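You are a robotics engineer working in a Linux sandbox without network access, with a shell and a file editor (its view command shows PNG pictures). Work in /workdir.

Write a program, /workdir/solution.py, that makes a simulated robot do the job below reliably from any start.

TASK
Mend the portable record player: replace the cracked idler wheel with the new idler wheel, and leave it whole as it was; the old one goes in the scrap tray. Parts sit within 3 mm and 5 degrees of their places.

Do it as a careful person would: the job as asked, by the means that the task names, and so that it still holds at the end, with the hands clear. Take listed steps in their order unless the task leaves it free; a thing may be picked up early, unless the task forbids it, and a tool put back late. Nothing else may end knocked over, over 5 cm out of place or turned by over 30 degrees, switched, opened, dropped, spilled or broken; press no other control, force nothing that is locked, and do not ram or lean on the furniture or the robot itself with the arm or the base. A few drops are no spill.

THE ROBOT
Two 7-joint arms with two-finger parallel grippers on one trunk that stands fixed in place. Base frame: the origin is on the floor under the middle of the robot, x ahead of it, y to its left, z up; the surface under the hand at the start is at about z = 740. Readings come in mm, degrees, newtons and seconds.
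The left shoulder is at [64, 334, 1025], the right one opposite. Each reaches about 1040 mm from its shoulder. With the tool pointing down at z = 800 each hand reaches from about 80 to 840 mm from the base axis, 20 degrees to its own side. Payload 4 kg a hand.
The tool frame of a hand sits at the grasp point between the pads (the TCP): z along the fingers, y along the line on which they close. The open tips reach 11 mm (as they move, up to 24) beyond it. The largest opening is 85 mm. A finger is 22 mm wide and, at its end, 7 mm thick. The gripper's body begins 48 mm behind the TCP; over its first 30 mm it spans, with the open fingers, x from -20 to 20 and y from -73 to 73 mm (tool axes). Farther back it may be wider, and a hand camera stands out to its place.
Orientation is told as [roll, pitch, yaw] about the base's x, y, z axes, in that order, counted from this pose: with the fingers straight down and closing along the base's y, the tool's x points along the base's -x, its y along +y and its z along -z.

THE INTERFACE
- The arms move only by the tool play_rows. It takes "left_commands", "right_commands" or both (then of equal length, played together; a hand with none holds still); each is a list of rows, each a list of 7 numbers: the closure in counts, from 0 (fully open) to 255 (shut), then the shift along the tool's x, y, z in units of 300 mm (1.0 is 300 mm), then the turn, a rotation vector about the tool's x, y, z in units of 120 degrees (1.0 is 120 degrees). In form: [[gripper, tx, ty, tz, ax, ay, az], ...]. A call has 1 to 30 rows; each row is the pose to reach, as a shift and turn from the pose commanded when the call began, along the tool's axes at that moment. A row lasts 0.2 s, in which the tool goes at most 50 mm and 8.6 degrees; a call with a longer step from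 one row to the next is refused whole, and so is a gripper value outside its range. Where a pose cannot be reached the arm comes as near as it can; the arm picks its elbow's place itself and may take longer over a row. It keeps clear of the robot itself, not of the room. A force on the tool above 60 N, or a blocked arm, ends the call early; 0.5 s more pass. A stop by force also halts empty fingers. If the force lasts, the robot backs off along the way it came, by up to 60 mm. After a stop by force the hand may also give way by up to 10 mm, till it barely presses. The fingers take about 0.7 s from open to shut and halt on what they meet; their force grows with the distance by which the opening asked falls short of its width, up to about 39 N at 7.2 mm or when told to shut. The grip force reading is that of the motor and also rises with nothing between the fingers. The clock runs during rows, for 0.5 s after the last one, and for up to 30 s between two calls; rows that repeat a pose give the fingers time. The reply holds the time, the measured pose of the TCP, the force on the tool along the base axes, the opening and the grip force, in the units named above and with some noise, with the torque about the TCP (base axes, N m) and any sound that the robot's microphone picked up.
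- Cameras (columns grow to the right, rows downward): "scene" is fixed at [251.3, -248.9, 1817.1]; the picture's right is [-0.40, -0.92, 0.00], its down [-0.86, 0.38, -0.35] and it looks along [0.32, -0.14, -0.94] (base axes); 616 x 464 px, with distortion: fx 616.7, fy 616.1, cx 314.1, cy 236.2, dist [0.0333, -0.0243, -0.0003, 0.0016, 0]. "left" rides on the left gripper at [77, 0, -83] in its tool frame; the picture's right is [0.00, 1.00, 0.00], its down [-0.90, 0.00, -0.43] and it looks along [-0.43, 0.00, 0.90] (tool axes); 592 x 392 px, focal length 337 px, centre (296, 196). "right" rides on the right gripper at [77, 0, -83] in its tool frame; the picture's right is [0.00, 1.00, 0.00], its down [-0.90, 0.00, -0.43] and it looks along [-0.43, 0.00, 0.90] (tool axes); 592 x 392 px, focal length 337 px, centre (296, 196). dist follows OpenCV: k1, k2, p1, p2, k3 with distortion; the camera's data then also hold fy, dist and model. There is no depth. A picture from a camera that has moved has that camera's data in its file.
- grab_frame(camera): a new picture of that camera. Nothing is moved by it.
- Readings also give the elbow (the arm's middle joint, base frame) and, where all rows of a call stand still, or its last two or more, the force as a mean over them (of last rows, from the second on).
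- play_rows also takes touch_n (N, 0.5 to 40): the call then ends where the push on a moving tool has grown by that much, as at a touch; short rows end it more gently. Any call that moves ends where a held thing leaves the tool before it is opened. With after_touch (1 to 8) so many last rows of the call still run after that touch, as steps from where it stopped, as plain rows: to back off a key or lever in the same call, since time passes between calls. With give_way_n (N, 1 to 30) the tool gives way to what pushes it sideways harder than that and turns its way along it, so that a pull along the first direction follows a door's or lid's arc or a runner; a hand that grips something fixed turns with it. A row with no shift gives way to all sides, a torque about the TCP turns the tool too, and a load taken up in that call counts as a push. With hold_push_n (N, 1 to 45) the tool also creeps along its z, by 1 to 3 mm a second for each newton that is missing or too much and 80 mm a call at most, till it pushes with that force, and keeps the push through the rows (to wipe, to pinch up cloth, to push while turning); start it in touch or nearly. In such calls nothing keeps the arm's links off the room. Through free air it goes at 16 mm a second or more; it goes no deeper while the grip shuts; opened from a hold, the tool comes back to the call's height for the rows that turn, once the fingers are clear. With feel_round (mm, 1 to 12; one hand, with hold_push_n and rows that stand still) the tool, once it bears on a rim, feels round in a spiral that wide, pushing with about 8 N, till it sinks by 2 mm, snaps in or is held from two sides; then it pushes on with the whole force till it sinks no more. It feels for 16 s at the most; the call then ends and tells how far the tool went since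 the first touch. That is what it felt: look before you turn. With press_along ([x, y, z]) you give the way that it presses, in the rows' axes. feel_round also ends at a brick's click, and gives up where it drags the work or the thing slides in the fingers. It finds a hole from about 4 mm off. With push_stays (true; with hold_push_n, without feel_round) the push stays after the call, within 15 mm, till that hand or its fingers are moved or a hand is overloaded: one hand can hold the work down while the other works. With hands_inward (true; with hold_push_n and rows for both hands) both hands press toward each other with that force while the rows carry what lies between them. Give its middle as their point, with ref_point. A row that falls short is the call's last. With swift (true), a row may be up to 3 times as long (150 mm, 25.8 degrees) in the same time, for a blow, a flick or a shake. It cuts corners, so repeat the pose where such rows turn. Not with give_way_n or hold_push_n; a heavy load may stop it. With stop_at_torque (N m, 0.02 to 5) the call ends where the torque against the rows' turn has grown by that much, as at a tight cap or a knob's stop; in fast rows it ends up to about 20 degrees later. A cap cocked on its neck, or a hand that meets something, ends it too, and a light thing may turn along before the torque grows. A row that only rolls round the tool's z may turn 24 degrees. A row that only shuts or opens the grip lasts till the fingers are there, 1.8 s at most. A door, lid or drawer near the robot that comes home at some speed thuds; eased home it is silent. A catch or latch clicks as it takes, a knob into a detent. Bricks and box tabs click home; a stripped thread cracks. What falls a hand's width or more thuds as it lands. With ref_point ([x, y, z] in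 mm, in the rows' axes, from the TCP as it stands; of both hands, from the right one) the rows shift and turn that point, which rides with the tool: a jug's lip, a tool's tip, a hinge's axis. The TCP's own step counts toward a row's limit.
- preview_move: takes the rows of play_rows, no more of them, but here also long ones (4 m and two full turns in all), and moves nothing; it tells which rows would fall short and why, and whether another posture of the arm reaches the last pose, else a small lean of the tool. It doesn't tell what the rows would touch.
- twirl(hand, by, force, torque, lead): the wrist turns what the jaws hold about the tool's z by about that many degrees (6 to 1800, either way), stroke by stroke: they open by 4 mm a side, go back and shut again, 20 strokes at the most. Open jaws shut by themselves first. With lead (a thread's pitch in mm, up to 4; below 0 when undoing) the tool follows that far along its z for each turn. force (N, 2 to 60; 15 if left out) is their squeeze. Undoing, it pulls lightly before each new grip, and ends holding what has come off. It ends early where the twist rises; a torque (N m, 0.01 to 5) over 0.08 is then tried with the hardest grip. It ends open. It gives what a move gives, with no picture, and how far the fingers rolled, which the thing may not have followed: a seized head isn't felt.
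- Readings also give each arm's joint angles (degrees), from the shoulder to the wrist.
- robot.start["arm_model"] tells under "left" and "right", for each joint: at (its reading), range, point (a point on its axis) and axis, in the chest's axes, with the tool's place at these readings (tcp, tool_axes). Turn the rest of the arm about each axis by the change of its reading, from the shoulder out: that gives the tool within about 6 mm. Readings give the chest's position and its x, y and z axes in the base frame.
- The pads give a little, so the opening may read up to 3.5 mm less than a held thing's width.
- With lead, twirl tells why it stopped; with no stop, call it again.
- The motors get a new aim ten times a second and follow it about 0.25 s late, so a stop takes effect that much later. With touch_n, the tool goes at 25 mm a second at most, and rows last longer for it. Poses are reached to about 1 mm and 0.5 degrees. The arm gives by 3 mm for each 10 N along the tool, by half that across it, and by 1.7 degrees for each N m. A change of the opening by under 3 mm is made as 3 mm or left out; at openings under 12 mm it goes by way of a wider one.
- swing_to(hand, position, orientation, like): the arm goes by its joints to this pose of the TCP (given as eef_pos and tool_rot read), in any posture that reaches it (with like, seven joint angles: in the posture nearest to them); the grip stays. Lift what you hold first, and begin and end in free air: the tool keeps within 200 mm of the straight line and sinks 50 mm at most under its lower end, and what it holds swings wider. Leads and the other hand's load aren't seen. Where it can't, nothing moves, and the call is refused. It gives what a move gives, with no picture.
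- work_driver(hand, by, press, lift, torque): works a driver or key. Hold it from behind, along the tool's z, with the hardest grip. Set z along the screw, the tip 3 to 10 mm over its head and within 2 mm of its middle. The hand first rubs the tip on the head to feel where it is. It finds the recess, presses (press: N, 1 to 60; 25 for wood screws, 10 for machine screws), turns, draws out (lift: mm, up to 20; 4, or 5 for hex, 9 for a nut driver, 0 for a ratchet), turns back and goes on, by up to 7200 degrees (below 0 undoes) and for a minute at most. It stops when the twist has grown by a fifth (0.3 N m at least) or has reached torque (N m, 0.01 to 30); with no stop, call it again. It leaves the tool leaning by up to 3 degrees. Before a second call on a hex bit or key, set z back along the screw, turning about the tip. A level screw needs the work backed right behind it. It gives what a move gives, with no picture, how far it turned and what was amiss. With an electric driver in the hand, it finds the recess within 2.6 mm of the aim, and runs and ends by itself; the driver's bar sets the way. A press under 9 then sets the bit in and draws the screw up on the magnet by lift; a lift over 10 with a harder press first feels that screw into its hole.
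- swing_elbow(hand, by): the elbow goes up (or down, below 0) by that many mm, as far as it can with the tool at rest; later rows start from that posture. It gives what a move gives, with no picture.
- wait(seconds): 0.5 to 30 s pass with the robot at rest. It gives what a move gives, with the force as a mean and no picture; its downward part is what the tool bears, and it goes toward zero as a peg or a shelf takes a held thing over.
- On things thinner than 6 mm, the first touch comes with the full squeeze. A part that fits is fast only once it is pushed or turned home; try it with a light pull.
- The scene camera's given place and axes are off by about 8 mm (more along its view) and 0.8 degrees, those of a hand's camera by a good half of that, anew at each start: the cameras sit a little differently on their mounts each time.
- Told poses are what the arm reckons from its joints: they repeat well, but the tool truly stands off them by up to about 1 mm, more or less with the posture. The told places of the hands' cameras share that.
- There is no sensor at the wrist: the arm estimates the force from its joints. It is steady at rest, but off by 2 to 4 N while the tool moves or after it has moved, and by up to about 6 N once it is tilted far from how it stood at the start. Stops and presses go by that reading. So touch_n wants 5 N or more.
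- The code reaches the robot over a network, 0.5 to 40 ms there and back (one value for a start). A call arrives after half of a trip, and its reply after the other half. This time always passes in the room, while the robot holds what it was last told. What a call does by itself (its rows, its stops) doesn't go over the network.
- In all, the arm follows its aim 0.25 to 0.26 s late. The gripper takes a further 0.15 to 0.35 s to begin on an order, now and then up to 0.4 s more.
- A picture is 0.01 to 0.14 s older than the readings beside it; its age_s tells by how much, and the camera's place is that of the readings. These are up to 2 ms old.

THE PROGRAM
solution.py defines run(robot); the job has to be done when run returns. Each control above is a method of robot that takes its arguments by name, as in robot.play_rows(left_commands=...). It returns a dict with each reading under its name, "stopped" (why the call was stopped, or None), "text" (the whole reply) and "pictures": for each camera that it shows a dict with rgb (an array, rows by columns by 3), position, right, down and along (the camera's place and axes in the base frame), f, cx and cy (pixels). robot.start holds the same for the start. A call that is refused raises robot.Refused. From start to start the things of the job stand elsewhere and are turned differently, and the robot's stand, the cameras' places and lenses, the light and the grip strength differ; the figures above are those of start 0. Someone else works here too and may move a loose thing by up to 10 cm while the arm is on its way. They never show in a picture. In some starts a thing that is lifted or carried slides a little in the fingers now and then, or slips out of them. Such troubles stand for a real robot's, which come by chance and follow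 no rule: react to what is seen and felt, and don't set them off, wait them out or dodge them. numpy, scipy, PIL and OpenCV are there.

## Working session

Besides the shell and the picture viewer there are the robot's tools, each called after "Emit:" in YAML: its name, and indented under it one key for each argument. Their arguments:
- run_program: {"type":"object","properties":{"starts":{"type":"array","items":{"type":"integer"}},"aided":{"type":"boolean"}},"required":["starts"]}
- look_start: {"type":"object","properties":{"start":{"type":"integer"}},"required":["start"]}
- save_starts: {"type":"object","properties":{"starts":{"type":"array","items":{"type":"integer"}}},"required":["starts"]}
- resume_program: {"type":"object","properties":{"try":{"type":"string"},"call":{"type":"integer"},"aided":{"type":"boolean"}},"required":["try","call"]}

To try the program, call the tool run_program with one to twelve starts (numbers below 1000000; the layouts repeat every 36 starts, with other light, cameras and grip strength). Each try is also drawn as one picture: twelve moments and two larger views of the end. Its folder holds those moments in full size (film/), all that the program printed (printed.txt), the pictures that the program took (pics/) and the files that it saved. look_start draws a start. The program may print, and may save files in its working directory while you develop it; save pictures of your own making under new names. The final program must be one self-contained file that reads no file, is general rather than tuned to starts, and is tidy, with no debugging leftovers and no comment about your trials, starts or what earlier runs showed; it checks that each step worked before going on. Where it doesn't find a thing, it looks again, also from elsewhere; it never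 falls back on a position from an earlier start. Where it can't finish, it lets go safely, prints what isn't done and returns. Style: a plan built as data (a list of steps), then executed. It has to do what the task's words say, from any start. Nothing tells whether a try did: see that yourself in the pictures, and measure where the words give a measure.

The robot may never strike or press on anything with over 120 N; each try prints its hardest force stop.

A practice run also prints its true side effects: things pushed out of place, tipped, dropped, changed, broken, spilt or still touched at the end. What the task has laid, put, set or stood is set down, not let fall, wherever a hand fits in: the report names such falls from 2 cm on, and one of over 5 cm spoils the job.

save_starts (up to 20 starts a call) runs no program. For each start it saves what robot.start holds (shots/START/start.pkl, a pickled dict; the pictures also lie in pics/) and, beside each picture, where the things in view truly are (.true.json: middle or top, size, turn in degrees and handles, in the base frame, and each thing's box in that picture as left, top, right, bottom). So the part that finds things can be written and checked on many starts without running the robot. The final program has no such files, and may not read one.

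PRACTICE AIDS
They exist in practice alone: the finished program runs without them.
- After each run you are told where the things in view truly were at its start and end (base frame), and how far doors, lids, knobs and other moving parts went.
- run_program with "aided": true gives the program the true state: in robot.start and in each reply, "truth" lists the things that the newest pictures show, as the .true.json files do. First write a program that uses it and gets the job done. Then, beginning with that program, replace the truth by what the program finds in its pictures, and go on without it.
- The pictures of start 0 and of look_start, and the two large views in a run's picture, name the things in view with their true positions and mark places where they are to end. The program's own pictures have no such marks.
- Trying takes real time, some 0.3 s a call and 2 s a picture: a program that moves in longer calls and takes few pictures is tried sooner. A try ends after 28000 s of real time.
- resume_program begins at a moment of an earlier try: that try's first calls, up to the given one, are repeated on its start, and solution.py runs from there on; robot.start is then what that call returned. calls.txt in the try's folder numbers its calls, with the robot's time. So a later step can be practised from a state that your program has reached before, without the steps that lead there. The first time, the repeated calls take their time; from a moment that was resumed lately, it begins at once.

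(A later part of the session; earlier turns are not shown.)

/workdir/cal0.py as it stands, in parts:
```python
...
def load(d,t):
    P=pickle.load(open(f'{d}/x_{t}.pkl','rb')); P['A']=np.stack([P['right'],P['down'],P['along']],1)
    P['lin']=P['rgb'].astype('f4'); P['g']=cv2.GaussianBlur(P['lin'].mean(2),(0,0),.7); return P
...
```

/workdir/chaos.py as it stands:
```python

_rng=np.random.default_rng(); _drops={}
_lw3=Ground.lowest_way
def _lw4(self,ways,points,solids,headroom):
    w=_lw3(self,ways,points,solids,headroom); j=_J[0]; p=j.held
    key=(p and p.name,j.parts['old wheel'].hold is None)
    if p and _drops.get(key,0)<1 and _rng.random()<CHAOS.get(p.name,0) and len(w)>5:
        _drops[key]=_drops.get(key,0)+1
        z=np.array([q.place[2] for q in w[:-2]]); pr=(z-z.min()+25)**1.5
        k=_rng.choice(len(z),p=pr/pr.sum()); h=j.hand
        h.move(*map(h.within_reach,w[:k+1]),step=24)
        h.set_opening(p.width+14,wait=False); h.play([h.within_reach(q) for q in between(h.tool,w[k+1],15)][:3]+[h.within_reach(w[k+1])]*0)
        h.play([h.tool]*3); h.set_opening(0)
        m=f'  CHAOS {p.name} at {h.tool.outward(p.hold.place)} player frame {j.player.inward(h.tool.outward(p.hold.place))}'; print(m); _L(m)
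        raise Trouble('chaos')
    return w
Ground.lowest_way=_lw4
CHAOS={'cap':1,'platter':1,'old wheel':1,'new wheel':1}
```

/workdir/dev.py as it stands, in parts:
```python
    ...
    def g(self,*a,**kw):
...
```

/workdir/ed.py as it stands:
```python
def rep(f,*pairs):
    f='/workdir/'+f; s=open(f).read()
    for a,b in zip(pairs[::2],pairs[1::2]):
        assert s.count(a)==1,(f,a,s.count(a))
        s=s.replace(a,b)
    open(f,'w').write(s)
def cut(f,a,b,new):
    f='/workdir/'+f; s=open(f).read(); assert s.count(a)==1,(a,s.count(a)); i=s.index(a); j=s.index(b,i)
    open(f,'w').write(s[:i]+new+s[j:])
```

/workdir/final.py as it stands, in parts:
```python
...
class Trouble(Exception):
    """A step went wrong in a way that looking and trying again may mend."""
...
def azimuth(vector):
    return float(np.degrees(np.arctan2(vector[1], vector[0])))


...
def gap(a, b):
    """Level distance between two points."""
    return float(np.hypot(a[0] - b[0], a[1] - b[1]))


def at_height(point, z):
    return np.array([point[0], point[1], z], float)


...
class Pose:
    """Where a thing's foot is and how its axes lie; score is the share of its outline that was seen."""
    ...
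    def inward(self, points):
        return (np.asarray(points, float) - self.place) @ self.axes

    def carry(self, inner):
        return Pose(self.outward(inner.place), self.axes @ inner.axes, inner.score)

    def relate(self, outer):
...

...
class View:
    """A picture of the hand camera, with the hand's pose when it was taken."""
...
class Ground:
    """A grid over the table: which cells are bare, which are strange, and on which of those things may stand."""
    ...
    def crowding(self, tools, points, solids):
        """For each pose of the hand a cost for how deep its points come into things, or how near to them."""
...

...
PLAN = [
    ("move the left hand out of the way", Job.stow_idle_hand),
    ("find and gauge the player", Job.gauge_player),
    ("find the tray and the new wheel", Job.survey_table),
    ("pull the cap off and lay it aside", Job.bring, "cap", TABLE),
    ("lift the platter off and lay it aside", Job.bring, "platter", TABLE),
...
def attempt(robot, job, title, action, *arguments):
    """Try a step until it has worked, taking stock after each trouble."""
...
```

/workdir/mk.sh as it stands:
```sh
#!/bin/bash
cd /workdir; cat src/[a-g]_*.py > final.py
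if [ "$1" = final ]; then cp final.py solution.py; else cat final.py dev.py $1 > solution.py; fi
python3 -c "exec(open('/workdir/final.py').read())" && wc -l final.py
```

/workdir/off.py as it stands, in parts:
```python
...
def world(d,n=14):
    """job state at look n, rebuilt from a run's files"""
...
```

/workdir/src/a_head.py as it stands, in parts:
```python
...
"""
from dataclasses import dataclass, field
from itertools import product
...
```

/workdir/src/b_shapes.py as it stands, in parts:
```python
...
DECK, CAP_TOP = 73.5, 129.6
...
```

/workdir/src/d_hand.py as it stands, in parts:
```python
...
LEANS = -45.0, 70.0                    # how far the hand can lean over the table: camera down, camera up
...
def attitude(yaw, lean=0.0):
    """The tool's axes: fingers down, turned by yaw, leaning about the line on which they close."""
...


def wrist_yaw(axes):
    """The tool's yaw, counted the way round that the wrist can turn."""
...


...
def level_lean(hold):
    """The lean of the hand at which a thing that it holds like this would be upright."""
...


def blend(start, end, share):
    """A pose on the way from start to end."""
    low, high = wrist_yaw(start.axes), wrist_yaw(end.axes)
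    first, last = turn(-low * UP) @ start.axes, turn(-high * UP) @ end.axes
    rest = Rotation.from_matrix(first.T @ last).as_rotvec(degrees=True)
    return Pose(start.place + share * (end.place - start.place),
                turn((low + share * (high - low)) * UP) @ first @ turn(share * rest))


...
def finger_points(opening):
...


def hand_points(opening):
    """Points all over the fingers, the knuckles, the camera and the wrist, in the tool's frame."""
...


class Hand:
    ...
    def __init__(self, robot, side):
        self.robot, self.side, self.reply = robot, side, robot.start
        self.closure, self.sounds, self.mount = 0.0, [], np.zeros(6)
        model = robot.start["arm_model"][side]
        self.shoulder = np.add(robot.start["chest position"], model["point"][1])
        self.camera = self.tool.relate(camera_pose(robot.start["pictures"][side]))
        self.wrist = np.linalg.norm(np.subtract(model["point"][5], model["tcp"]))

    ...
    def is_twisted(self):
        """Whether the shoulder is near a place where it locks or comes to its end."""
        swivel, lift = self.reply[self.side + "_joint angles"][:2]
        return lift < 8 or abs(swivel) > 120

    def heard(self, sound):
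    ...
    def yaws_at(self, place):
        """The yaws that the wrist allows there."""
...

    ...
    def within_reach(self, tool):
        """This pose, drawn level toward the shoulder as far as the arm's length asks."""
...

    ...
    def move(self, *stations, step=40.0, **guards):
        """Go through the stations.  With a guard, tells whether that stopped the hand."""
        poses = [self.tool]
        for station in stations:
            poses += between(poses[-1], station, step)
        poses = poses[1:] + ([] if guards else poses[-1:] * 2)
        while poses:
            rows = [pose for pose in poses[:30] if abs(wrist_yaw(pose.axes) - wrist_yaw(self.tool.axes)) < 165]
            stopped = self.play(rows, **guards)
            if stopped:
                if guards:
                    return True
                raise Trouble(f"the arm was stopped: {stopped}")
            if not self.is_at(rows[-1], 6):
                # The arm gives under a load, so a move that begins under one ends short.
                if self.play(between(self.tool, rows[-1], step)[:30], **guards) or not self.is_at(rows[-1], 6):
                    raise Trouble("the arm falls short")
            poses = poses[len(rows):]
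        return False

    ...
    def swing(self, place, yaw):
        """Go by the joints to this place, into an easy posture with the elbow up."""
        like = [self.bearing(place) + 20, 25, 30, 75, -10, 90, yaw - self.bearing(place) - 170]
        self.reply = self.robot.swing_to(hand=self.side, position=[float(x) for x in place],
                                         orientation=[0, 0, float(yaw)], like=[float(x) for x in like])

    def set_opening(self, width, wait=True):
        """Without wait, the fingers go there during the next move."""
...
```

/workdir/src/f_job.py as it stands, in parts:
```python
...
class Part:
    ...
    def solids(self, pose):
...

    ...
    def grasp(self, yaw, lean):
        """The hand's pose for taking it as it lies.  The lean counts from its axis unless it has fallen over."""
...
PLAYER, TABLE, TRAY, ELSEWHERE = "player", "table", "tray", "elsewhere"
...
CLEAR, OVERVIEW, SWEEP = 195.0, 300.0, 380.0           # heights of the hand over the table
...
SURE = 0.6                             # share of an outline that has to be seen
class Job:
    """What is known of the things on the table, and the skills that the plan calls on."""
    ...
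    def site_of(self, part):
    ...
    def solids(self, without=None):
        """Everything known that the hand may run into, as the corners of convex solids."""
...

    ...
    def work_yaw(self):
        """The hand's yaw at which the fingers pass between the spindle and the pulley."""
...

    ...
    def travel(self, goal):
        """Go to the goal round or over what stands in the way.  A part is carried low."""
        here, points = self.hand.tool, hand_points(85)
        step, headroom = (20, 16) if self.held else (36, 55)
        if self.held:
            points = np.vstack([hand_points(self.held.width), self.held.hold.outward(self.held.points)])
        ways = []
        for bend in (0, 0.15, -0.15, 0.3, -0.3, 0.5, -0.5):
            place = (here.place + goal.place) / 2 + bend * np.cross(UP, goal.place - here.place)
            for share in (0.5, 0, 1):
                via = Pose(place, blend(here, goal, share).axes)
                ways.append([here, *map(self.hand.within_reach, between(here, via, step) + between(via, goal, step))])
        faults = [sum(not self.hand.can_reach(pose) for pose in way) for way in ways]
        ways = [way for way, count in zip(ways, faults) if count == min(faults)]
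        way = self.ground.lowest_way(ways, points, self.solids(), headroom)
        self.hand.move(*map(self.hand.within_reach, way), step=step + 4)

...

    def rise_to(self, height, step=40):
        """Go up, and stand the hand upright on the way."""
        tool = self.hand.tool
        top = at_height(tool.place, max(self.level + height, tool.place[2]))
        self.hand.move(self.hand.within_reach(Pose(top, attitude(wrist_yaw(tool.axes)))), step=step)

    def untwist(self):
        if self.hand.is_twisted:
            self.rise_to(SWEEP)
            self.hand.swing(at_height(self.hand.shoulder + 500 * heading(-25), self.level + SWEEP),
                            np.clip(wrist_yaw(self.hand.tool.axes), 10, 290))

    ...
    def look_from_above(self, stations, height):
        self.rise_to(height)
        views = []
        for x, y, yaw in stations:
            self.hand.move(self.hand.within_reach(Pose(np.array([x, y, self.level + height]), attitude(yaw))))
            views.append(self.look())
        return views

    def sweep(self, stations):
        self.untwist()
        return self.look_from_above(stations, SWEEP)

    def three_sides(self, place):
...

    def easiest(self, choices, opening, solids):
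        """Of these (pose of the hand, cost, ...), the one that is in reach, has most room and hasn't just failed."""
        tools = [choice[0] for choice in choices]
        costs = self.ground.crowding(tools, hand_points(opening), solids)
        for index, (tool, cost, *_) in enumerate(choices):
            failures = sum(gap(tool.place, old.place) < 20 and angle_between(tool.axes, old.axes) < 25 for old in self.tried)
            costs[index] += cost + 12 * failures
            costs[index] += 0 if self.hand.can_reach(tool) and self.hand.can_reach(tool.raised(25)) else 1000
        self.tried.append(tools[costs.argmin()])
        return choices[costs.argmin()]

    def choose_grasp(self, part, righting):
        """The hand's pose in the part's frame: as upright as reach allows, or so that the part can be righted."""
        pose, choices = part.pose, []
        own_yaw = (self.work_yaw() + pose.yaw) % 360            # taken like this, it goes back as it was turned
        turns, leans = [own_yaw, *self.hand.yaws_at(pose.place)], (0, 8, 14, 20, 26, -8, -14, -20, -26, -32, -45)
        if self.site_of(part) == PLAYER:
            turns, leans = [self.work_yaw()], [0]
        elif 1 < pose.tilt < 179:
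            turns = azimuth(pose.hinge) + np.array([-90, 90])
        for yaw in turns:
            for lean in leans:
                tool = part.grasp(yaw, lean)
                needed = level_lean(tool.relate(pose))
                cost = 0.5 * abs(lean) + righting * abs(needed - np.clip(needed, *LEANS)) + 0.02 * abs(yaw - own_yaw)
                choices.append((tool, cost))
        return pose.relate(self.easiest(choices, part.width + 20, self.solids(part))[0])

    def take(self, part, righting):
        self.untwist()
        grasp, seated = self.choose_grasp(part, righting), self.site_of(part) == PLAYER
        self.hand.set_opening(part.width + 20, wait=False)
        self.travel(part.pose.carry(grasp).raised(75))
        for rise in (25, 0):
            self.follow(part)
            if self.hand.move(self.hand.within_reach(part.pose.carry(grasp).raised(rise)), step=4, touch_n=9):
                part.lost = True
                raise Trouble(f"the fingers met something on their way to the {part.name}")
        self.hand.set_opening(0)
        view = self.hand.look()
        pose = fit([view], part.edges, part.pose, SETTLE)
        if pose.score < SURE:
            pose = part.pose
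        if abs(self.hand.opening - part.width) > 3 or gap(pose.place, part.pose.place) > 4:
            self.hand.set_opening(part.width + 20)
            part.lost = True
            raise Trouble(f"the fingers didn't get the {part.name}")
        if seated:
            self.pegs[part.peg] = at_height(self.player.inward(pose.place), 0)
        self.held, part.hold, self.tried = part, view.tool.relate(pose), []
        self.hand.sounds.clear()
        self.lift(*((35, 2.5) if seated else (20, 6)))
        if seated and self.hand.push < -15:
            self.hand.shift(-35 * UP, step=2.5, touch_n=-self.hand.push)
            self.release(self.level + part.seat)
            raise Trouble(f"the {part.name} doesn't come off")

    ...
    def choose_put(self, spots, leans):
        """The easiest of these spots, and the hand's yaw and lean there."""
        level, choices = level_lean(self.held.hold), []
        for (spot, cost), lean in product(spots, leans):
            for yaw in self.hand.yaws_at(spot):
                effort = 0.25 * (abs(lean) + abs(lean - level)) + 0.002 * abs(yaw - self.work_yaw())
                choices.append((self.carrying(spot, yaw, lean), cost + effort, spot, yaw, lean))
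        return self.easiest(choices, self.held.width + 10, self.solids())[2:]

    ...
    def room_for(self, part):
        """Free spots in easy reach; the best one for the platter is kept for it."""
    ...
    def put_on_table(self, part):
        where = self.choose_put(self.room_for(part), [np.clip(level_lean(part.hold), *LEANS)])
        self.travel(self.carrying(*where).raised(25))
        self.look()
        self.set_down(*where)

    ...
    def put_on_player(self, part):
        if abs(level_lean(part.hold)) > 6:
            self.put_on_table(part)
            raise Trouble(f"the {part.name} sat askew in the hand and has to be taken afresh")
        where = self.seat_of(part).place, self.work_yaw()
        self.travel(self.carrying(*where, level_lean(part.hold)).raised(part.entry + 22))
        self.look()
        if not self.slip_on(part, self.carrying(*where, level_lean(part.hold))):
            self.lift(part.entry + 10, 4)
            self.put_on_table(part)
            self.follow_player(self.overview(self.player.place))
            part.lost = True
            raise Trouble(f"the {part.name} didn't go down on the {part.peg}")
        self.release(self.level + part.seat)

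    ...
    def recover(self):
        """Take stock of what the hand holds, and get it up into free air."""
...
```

View /tmp/b.png

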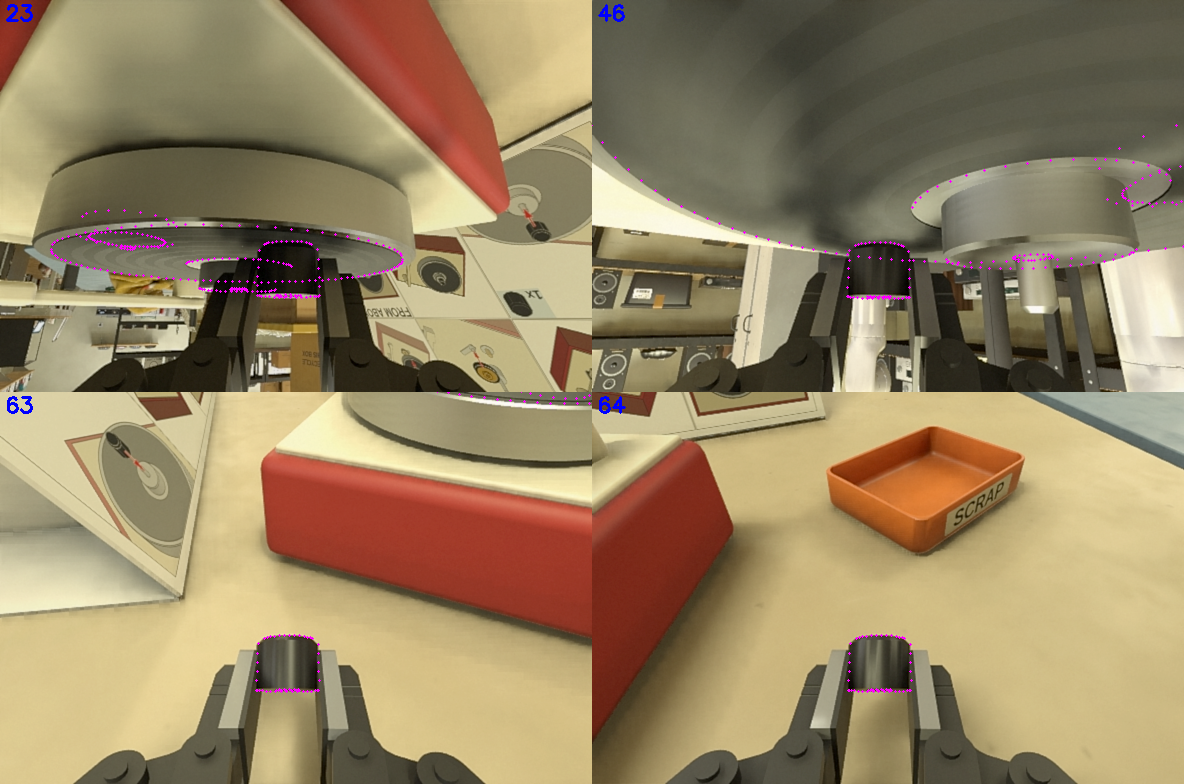

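View /tmp/a.png

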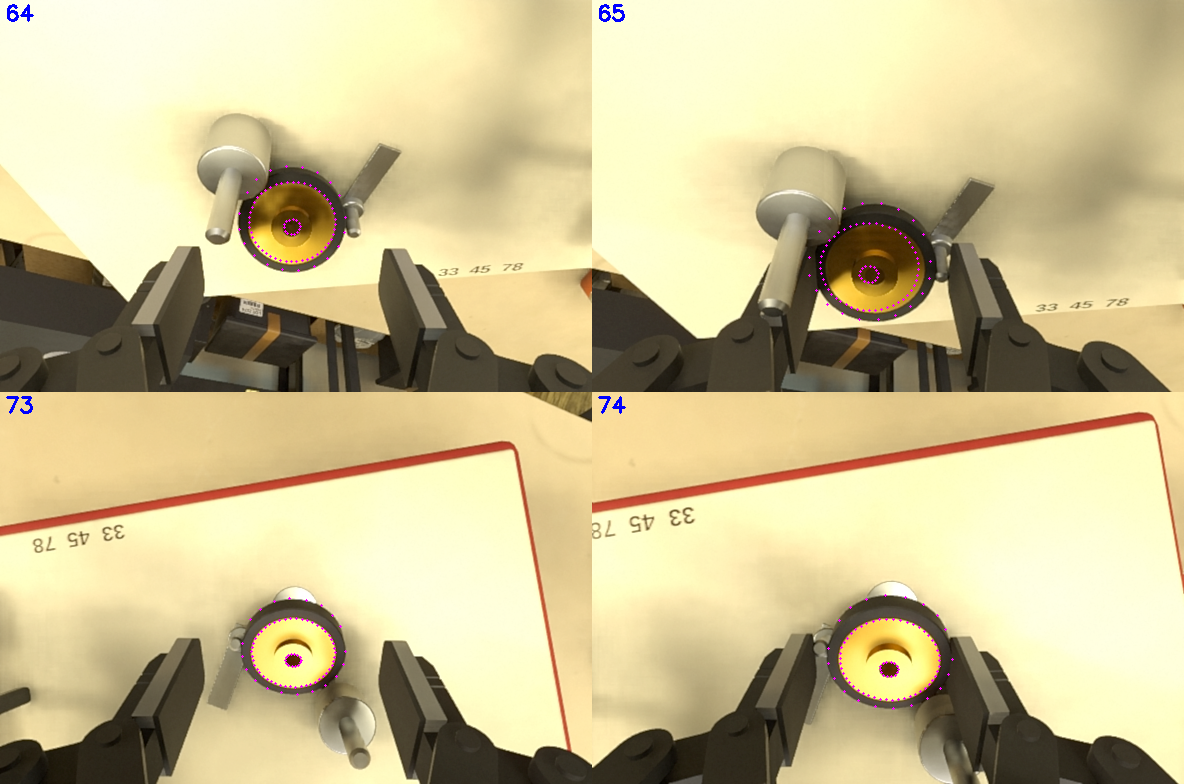

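```bash
cd /workdir && cat > /tmp/p.py <<'E'
from ed import *
rep('src/d_hand.py','''def blend(start''','''def is_crosswise(hold):
    """Whether a thing is held so that no lean of the hand can set it upright."""
    return abs(hold.axes[1, 2]) > 0.1


def blend(start''',
'''        """Whether the shoulder is near a place where it locks or comes to its end."""
        swivel, lift = self.reply[self.side + "_joint angles"][:2]
        return lift < 8 or abs(swivel) > 120
''','''        """Whether the arm has got stuck, or is near a posture in which it would."""
        swivel, lift, _, _, roll, bend, _ = self.reply[self.side + "_joint angles"]
        return self.stuck or lift < 8 or abs(swivel) > 120 or abs(roll) > 120 or bend < 0
''',
'self.closure, self.sounds, self.mount = 0.0, [], np.zeros(6)','self.closure, self.sounds, self.mount, self.stuck = 0.0, [], np.zeros(6), False',
'''                    raise Trouble("the arm falls short")''','''                    self.stuck = True
                    raise Trouble("the arm falls short")''',
'''like=[float(x) for x in like])
''','''like=[float(x) for x in like])
        self.stuck = False
''')
rep('src/f_job.py','''    def rise_to(self, height, step=40):
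        """Go up, and stand the hand upright on the way."""
        tool = self.hand.tool
        top = at_height(tool.place, max(self.level + height, tool.place[2]))
        self.hand.move(self.hand.within_reach(Pose(top, attitude(wrist_yaw(tool.axes)))), step=step)

    def untwist(self):
        if self.hand.is_twisted:
            self.rise_to(SWEEP)
''','''    def rise_to(self, height, step=40):
        """Go up, and stand the hand upright on the way unless the arm is twisted."""
        tool = self.hand.tool
        top = at_height(tool.place, max(self.level + height, tool.place[2]))
        axes = tool.axes if self.hand.is_twisted else attitude(wrist_yaw(tool.axes))
        self.hand.move(self.hand.within_reach(Pose(top, axes)), step=step)

    def untwist(self):
        if self.hand.is_twisted:
            self.rise_to(SWEEP)
''',
'''        self.rise_to(height)
        views = []''','''        self.untwist()
        self.rise_to(height)
        views = []''',
'''        self.untwist()
        return self.look_from_above(stations, SWEEP)''','''        return self.look_from_above(stations, SWEEP)''',
'''    def easiest(self, choices, opening, solids):''','''    def easiest(self, choices, width, opening, solids):''',
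'self.ground.crowding(tools, hand_points(opening), solids)','self.ground.crowding(tools, np.vstack([hand_points(opening), finger_points(width + 2)]), solids)',
'self.easiest(choices, self.held.width + 10, self.solids())','self.easiest(choices, self.held.width, self.held.width + 10, self.solids())',
'''        where = self.choose_put(self.room_for(part), [np.clip(level_lean(part.hold), *LEANS)])
''','''        lean = 0 if is_crosswise(part.hold) else np.clip(level_lean(part.hold), *LEANS)
        where = self.choose_put(self.room_for(part), [lean])
''',
'        if abs(level_lean(part.hold)) > 6:','        if is_crosswise(part.hold) or abs(level_lean(part.hold)) > 6:',
'''        if pose.score < SURE:
            pose = part.pose
        if abs(self.hand.opening - part.width) > 3 or gap(pose.place, part.pose.place) > 4:
''','''        if pose.score < SURE or gap(pose.place, part.pose.place) > 3:
            pose = part.pose
        if abs(self.hand.opening - part.width) > (7 if is_crosswise(view.tool.relate(pose)) else 3):
''')
cut('src/f_job.py','''        pose, choices = part.pose, []
        own_yaw''','''    def take(self''','''        pose, choices = part.pose, []
        own_yaw = (self.work_yaw() + pose.yaw) % 360            # taken like this, it goes back as it was turned
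        turns = [own_yaw, azimuth(pose.hinge) - 90, azimuth(pose.hinge) + 90, *self.hand.yaws_at(pose.place)]
        leans = 0, 8, 14, 20, 26, -8, -14, -20, -26, -32, -45
        for yaw, lean in [(self.work_yaw(), 0)] if self.site_of(part) == PLAYER else product(turns, leans):
            tool = part.grasp(yaw, lean)
            hold = tool.relate(pose)
            left_over = abs(level_lean(hold) - np.clip(level_lean(hold), *LEANS))
            cost = 60 if is_crosswise(hold) else righting * left_over + 200 * abs(hold.axes[1, 2])
            cost += 0.5 * abs(lean) + 30 * abs(tool.axes[2, 1]) + 0.02 * abs(wrist_yaw(tool.axes) - own_yaw)
            choices.append((tool, cost))
        return pose.relate(self.easiest(choices, part.width, part.width + 20, self.solids(part))[0])

''')
E
python3 -c "exec(open('/tmp/p.py').read())" && ./mk.sh chaos.py && cat > t21.py <<'E'
from off import *
for d,n,name in (('020_start40',21,'cap'),('020_start59',100,'cap'),('020_start60',63,'new wheel'),('020_start58',21,'cap'),('019_start16',63,'old wheel')):
    d='runs/'+d; j=world(d,n); p=j.parts[name]; p.lost=False; print(d,name,round(p.pose.tilt),j.player.inward(p.pose.place))
    for k in range(4):
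        t0=time.time(); g=p.pose.carry(j.choose_grasp(p,name!='old wheel')); h=g.relate(p.pose)
        c=j.ground.crowding([g],np.vstack([hand_points(p.width+20),finger_points(p.width+2)]),j.solids(p))
        print('   yaw',round(wrist_yaw(g.axes)),'rel',round((wrist_yaw(g.axes)-j.player.yaw)%360),'lean',round(level_lean(g.relate(Pose()))),'roll',round(np.degrees(np.arcsin(g.axes[2,1]))),'cross',round(h.axes[1,2],2),c,round(time.time()-t0,1))
E
python3 t21.py
```

```text
1363 final.py
runs/020_start40 cap 89 [-92.97 133.78  10.98]
   yaw 246 rel 287 lean -8 roll 0 cross -0.98 [40.95] 0.1
   yaw 66 rel 107 lean 8 roll 0 cross 0.98 [40.95] 0.1
   yaw 236 rel 277 lean -32 roll 0 cross -0.93 [34.35] 0.1
   yaw 226 rel 267 lean 8 roll 0 cross -0.85 [50.85] 0.1
runs/020_start59 cap 90 [-144.51  -64.57   11.06]
   yaw 259 rel 12 lean 0 roll 0 cross -0.94 [34.65] 0.1
   yaw 79 rel 192 lean 0 roll 0 cross 0.94 [34.66] 0.1
   yaw 259 rel 12 lean -32 roll 0 cross -0.94 [22.65] 0.1
   yaw 229 rel 342 lean 0 roll 0 cross -0.65 [43.45] 0.1
runs/020_start60 new wheel 25 [ 13.65 -36.44  82.9 ]
   yaw 70 rel 127 lean 18 roll 19 cross 0.0 [11.2] 0.1
   yaw 250 rel 307 lean -18 roll -19 cross -0.0 [11.2] 0.1
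   yaw 51 rel 107 lean 49 roll 12 cross 0.0 [8.84] 0.1
   yaw 231 rel 287 lean -43 roll -12 cross -0.0 [12.48] 0.1
runs/020_start58 cap 180 [-53.77 -22.88 118.  ]
   yaw 287 rel 41 lean -45 roll 0 cross 0.0 [0.31] 0.1
   yaw 257 rel 11 lean -45 roll 0 cross 0.0 [0.37] 0.1
   yaw 227 rel 341 lean -45 roll 0 cross 0.0 [0.69] 0.1
   yaw 127 rel 241 lean -45 roll 0 cross -0.0 [0.44] 0.1
runs/019_start16 old wheel 180 [216.72 -38.96  13.  ]
   yaw 90 rel 181 lean -26 roll 0 cross -0.0 [36.75] 0.1
   yaw 270 rel 1 lean 26 roll 0 cross 0.0 [36.75] 0.1
   yaw 80 rel 171 lean 0 roll 0 cross -0.0 [61.52] 0.1
   yaw 90 rel 181 lean -26 roll 0 cross -0.0 [36.75] 0.1
```

```bash
cd /workdir && cat > /tmp/p.py <<'E'
from ed import *
rep('src/f_job.py','''        if self.hand.is_twisted:
            self.rise_to(SWEEP)
''','''        if self.hand.is_twisted:
            with suppress(Trouble):
                self.rise_to(SWEEP, step=15)
''','''        if self.held:
            self.lift(25, 6)
        else:
            self.rise_to(CLEAR, step=15)
        self.untwist()
''','''        self.untwist()
        if self.held:
            self.lift(25, 6)
        else:
            self.rise_to(CLEAR, step=15)
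''')
rep('src/a_head.py','from dataclasses','from contextlib import suppress\nfrom dataclasses')
E
python3 -c "exec(open('/tmp/p.py').read())"
cat > res.py <<'E'

# resume from a state of an earlier try
import re as _re
def _X(d,n,mount):
    P=_pk.load(open(f'{d}/x_{n:03d}.pkl','rb')); return View(P,Pose(P['tcp'],P['R']),Pose(*P['cam']),P['width'],mount)
def run(robot):
    d,n,step,lost=_RES; d='/workdir/runs/'+d
    P=_pk.load(open(f'{d}/x_{n:03d}.pkl','rb')); P0=_pk.load(open(f'{d}/x_014.pkl','rb'))
    class R: start=_pk.load(open('/workdir/shots/0/start.pkl','rb'))
    j=Job(R); j.hand.robot=robot; j.hand.reply=robot.wait(seconds=.5); j.hand.camera=Pose(*P['cam']); j.hand.mount=P['mount']
    j.hand.closure=float(np.clip((85-j.hand.opening)*3,0,255))
    j.player=Pose(*P['player']); j.level=j.player.place[2]; j.cap_top=j.level+CAP_TOP; j.tray=Pose(*P['tray'])
    for k,(p,a) in P0['parts'].items(): j.parts[k].pose=Pose(p,a); j.parts[k].lost=False
    j.ground=Ground(j.level,[_X(d,k,P['mount']) for k in range(5)],j.solids())
    for k,(p,a) in P['parts'].items(): j.parts[k].pose=Pose(p,a); j.parts[k].lost=k==lost
    if step>5: j.parts['old wheel'].hold=Pose()
    _J[0]=j; j.recover()
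    for s in PLAN[step:step+_STEPS]:
        if not attempt(robot,j,*s): print('FAILED',s[0]); return
    print('ok')
E
cat > mkres.sh <<'E'
#!/bin/bash
# mkres.sh dir look step lost nsteps
cd /workdir; (cat res.py; echo "_RES=('$1',$2,$3,'$4'); _STEPS=${5:-1}") > /tmp/res.py; ./mk.sh /tmp/res.py
echo call: $(grep -n grab_frame runs/$1/calls.txt | sed -n "$(($2+1))p")
E
chmod +x mkres.sh; ./mkres.sh 020_start40 21 3 cap
```

```text
1365 final.py
call: 61:61 154.2 s grab_frame
```

Emit:
resume_program:
  try: "runs/020_start40"
  call: 61
  aided: true

```text
start 40: the program ran to its end; ended at 348 s after 78 calls; force stops 0; side effects: none; picture: runs/021_start40/film.png
truly, at the start (base frame, mm): portable record player middle [599.0, -421.0, 801.0], turned -40.0 degrees; new idler wheel middle [596.0, -75.0, 746.0], turned 31.0 degrees; silver platter middle [572.0, -391.0, 835.0], turned -40.0 degrees; spindle cap middle [572.0, -391.0, 861.0], turned -40.0 degrees; idler scrap top [600.0, -770.0, 744.0], turned -117.0 degrees
truly, at the end (base frame, mm): portable record player middle [599.0, -421.0, 801.0], turned -40.0 degrees; new idler wheel middle [596.0, -75.0, 746.0], turned 31.0 degrees; silver platter middle [572.0, -391.0, 835.0], turned -40.0 degrees; spindle cap middle [461.0, -209.0, 748.0], turned 38.0 degrees; idler scrap top [600.0, -770.0, 744.0], turned -117.0 degrees
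  inspect cap  [ 587.2 -229.1  750.6] err [ 0.1  0.3 -0.6] tilt 90/90
pull the cap off and lay it aside: the cap isn't where it was
  inspect cap  [ 587.4 -229.2  750.6] err [-0.1  0.3 -0.6] tilt 90/90
  inspect cap  [ 470.5 -205.   750.6] err [-0.2 -0.3 -0.7] tilt 89/90
pull the cap off and lay it aside: the cap doesn't lie right on the table
  slid cap [ 0.4  0.  -1.7] 0.1
ok
```

```bash
cd /workdir && grep -nE "chosen|look|X follow|play.* w (1|2)[0-9]\.|^     cap" runs/021_start40/log.txt | cut -c1-170 | head -60; ./mkres.sh 020_start60 63 6 'new wheel'
```

```text
9:      look 0 [ 623.2 -202.7 1038.9] 
11:      look 1 [ 554.4 -198.2 1040.1] 
13:      look 2 [ 562.8 -266.3 1040. ] 
20:      look 3 [ 599.8 -194.   829.4] 
23:      look 4 [ 607.9 -254.6  879.9] 
26:      look 5 [ 547.  -250.7  880.8] 
27:     cap [ 587.2 -229.1  750.6] 0.0  err [ 0.1  0.3 -0.6] tilt 90/90
31:     chosen [ 579.5 -225.9  769.3] yaw 246 lean -8 
36:      look 6 [ 580.  -225.9  844.1] 
37:     cap [ 587.1 -229.3  750.6] 0.87  err [ 0.3  0.4 -0.6] tilt 90/90
40:      look 7 [ 578.9 -226.1  793.8] 
41:  X follow the cap isn't where it was
42:     cap [ 587.1 -229.3  750.6] 0.87 lost err [ 0.3  0.4 -0.6] tilt 90/90
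54:      look 8 [ 622.9 -203.  1039.8] 
56:      look 9 [ 554.5 -197.9 1039.7] 
58:      look 10 [ 562. -267. 1039.] 
65:      look 11 [ 599.7 -194.2  826.8] 
68:      look 12 [ 607.7 -254.1  880.5] 
71:      look 13 [ 547.2 -251.3  880.6] 
72:     cap [ 587.4 -229.2  750.6] 0.0  err [-0.1  0.3 -0.6] tilt 90/90
76:     chosen [ 579.6 -226.   769.3] yaw 66 lean 8 
80:      look 14 [ 579.  -225.8  843.7] 
81:     cap [ 587.  -229.1  750.6] 1.1  err [ 0.3  0.2 -0.6] tilt 90/90
84:      look 15 [ 579.5 -225.4  794.2] 
85:     cap [ 587.3 -229.1  750.6] 0.85  err [ 0.   0.2 -0.6] tilt 90/90
87:      play 267.4 2  [ 579.7 -225.8  769.6] 67 w 17.2 F [0.7, -0.3, -0.4] J [  39   58   46   84  -36   59 -101]  
88:      look 16 [ 579.7 -225.8  769.6] 
89:      play 269.1 6  [ 580.3 -226.4  790.3] 67 w 17.2 F [-0.3, 1.3, -2.5] J [  39   56   46   83  -35   61 -101]  
93:     chosen [ 464.8 -212.7  769.7] yaw 132 lean 0 
95:      play 273.5 18  [ 464.2 -211.7  795.4] 132 w 17.2 F [-0.2, -0.4, 0.2] J [ 34  37  25 111 -26  37 -40]  
96:      look 17 [ 464.2 -211.7  795.4] held err [ 0.6 -0.  -0.4] tilt 90/91.3
98:      play 274.9 4 {'touch_n': 9} [ 464.4 -213.1  780.7] 132 w 17.2 F [0.1, 0.8, -0.3] J [ 32  39  24 112 -27  35 -39]  
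99:      play 277.4 14 {'touch_n': 6.0} [ 465.5 -213.1  770.2] 132 w 17.2 F [-0.2, -0.8, 1.3] J [ 32  40  23 111 -28  34 -38] stopped in row 10 (right hand): the force on
107:      look 18 [ 497.3 -181.9 1039.2] 
109:      look 19 [ 429.4 -185.1 1040. ] 
111:      look 20 [ 443.8 -251.9 1039.2] 
118:      look 21 [ 482.2 -175.3  829.7] 
121:      look 22 [ 495.5 -235.1  829.7] 
124:      look 23 [ 434.8 -237.   829.6] 
125:     cap [ 470.5 -205.   750.6] 0.0  err [-0.2 -0.3 -0.7] tilt 89/90
134:     chosen [ 461.2 -213.3  770.4] yaw 42 lean -20 
138:      look 24 [ 461.4 -213.4  845.3] 
139:     cap [ 470.1 -205.3  750.6] 1.1  err [ 0.3 -0.  -0.7] tilt 89/90
142:      look 25 [ 461.  -213.6  795.2] 
143:     cap [ 470.1 -205.2  750.6] 1.02  err [ 0.2 -0.1 -0.7] tilt 89/90
145:      play 332.7 2  [ 461.  -213.1  770.6] 42 w 22.1 F [-1.5, 0.2, -0.8] J [ 46  47  54 131 -96  48 -57]  
146:      look 26 [ 461.  -213.1  770.6] 
147:      play 334.4 6  [ 460.9 -213.5  790.9] 42 w 22.1 F [-0.5, 0.3, -0.5] J [ 47  44  56 131 -91  46 -61]  
151:     chosen [ 450.8 -197.1  758.4] yaw 132 lean 69 
153:      play 340.2 22  [ 451.5 -196.5  783.5] 132 w 21.4 F [-1.5, 0.3, -0.3] J [ 102   89   65  113  -13   33 -101]  
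154:      look 27 [ 451.5 -196.5  783.5] held err [-0.7  0.4  0.1] tilt 1/0.1
157:      play 341.6 4 {'touch_n': 9} [ 451.1 -199.   770.1] 132 w 21.4 F [-1.9, 1.6, 0.9] J [ 102   91   64  113  -14   32 -101]  
158:      play 344.4 15 {'touch_n': 6.0} [ 451.6 -197.8  759. ] 132 w 21.4 F [-0.4, 0.4, 0.5] J [ 102   92   63  112  -14   32 -102] stopped in row 11 (right hand): the f
163:      look 28 [ 451.2 -197.6  799.2] 
164:     cap [ 461.  -209.4  739.6] 1.0  err [ 0.   0.4 -0.1] tilt 0/0
1365 final.py
call: 195:195 493.3 s grab_frame
```

Emit:
resume_program:
  try: "runs/020_start60"
  call: 195
  aided: true

```text
start 60: the program ran to its end; ended at 581 s after 31 calls; force stops 0; side effects: none; picture: runs/022_start60/film.png
truly, at the start (base frame, mm): portable record player middle [578.0, -442.0, 801.0], turned -57.0 degrees; new idler wheel middle [609.0, -138.0, 746.0], turned 164.0 degrees; silver platter middle [561.0, -406.0, 835.0], turned -57.0 degrees; spindle cap middle [561.0, -406.0, 861.0], turned -57.0 degrees; idler scrap top [566.0, -787.0, 744.0], turned -62.0 degrees
truly, at the end (base frame, mm): portable record player middle [576.0, -442.0, 801.0], turned -56.0 degrees; new idler wheel middle [548.0, -462.0, 825.0], turned -149.0 degrees; silver platter middle [485.0, 1.0, 757.0], turned 115.0 degrees; spindle cap middle [468.0, -228.0, 748.0], turned -70.0 degrees; cracked idler wheel middle [566.0, -788.0, 750.0], turned -127.0 degrees; idler scrap top [566.0, -787.0, 744.0], turned -62.0 degrees; leaflet middle [896.0, -442.0, 873.0], turned -93.0 degrees; scrap tray middle [566.0, -787.0, 755.0], turned -62.0 degrees
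  inspect new wheel  [ 536.9 -437.5  822.8] err [0.6 0.3 0.3] tilt 26/25
ok
```

```bash
cd /workdir && ./mk.sh chaos.py
```

```text
1365 final.py
```

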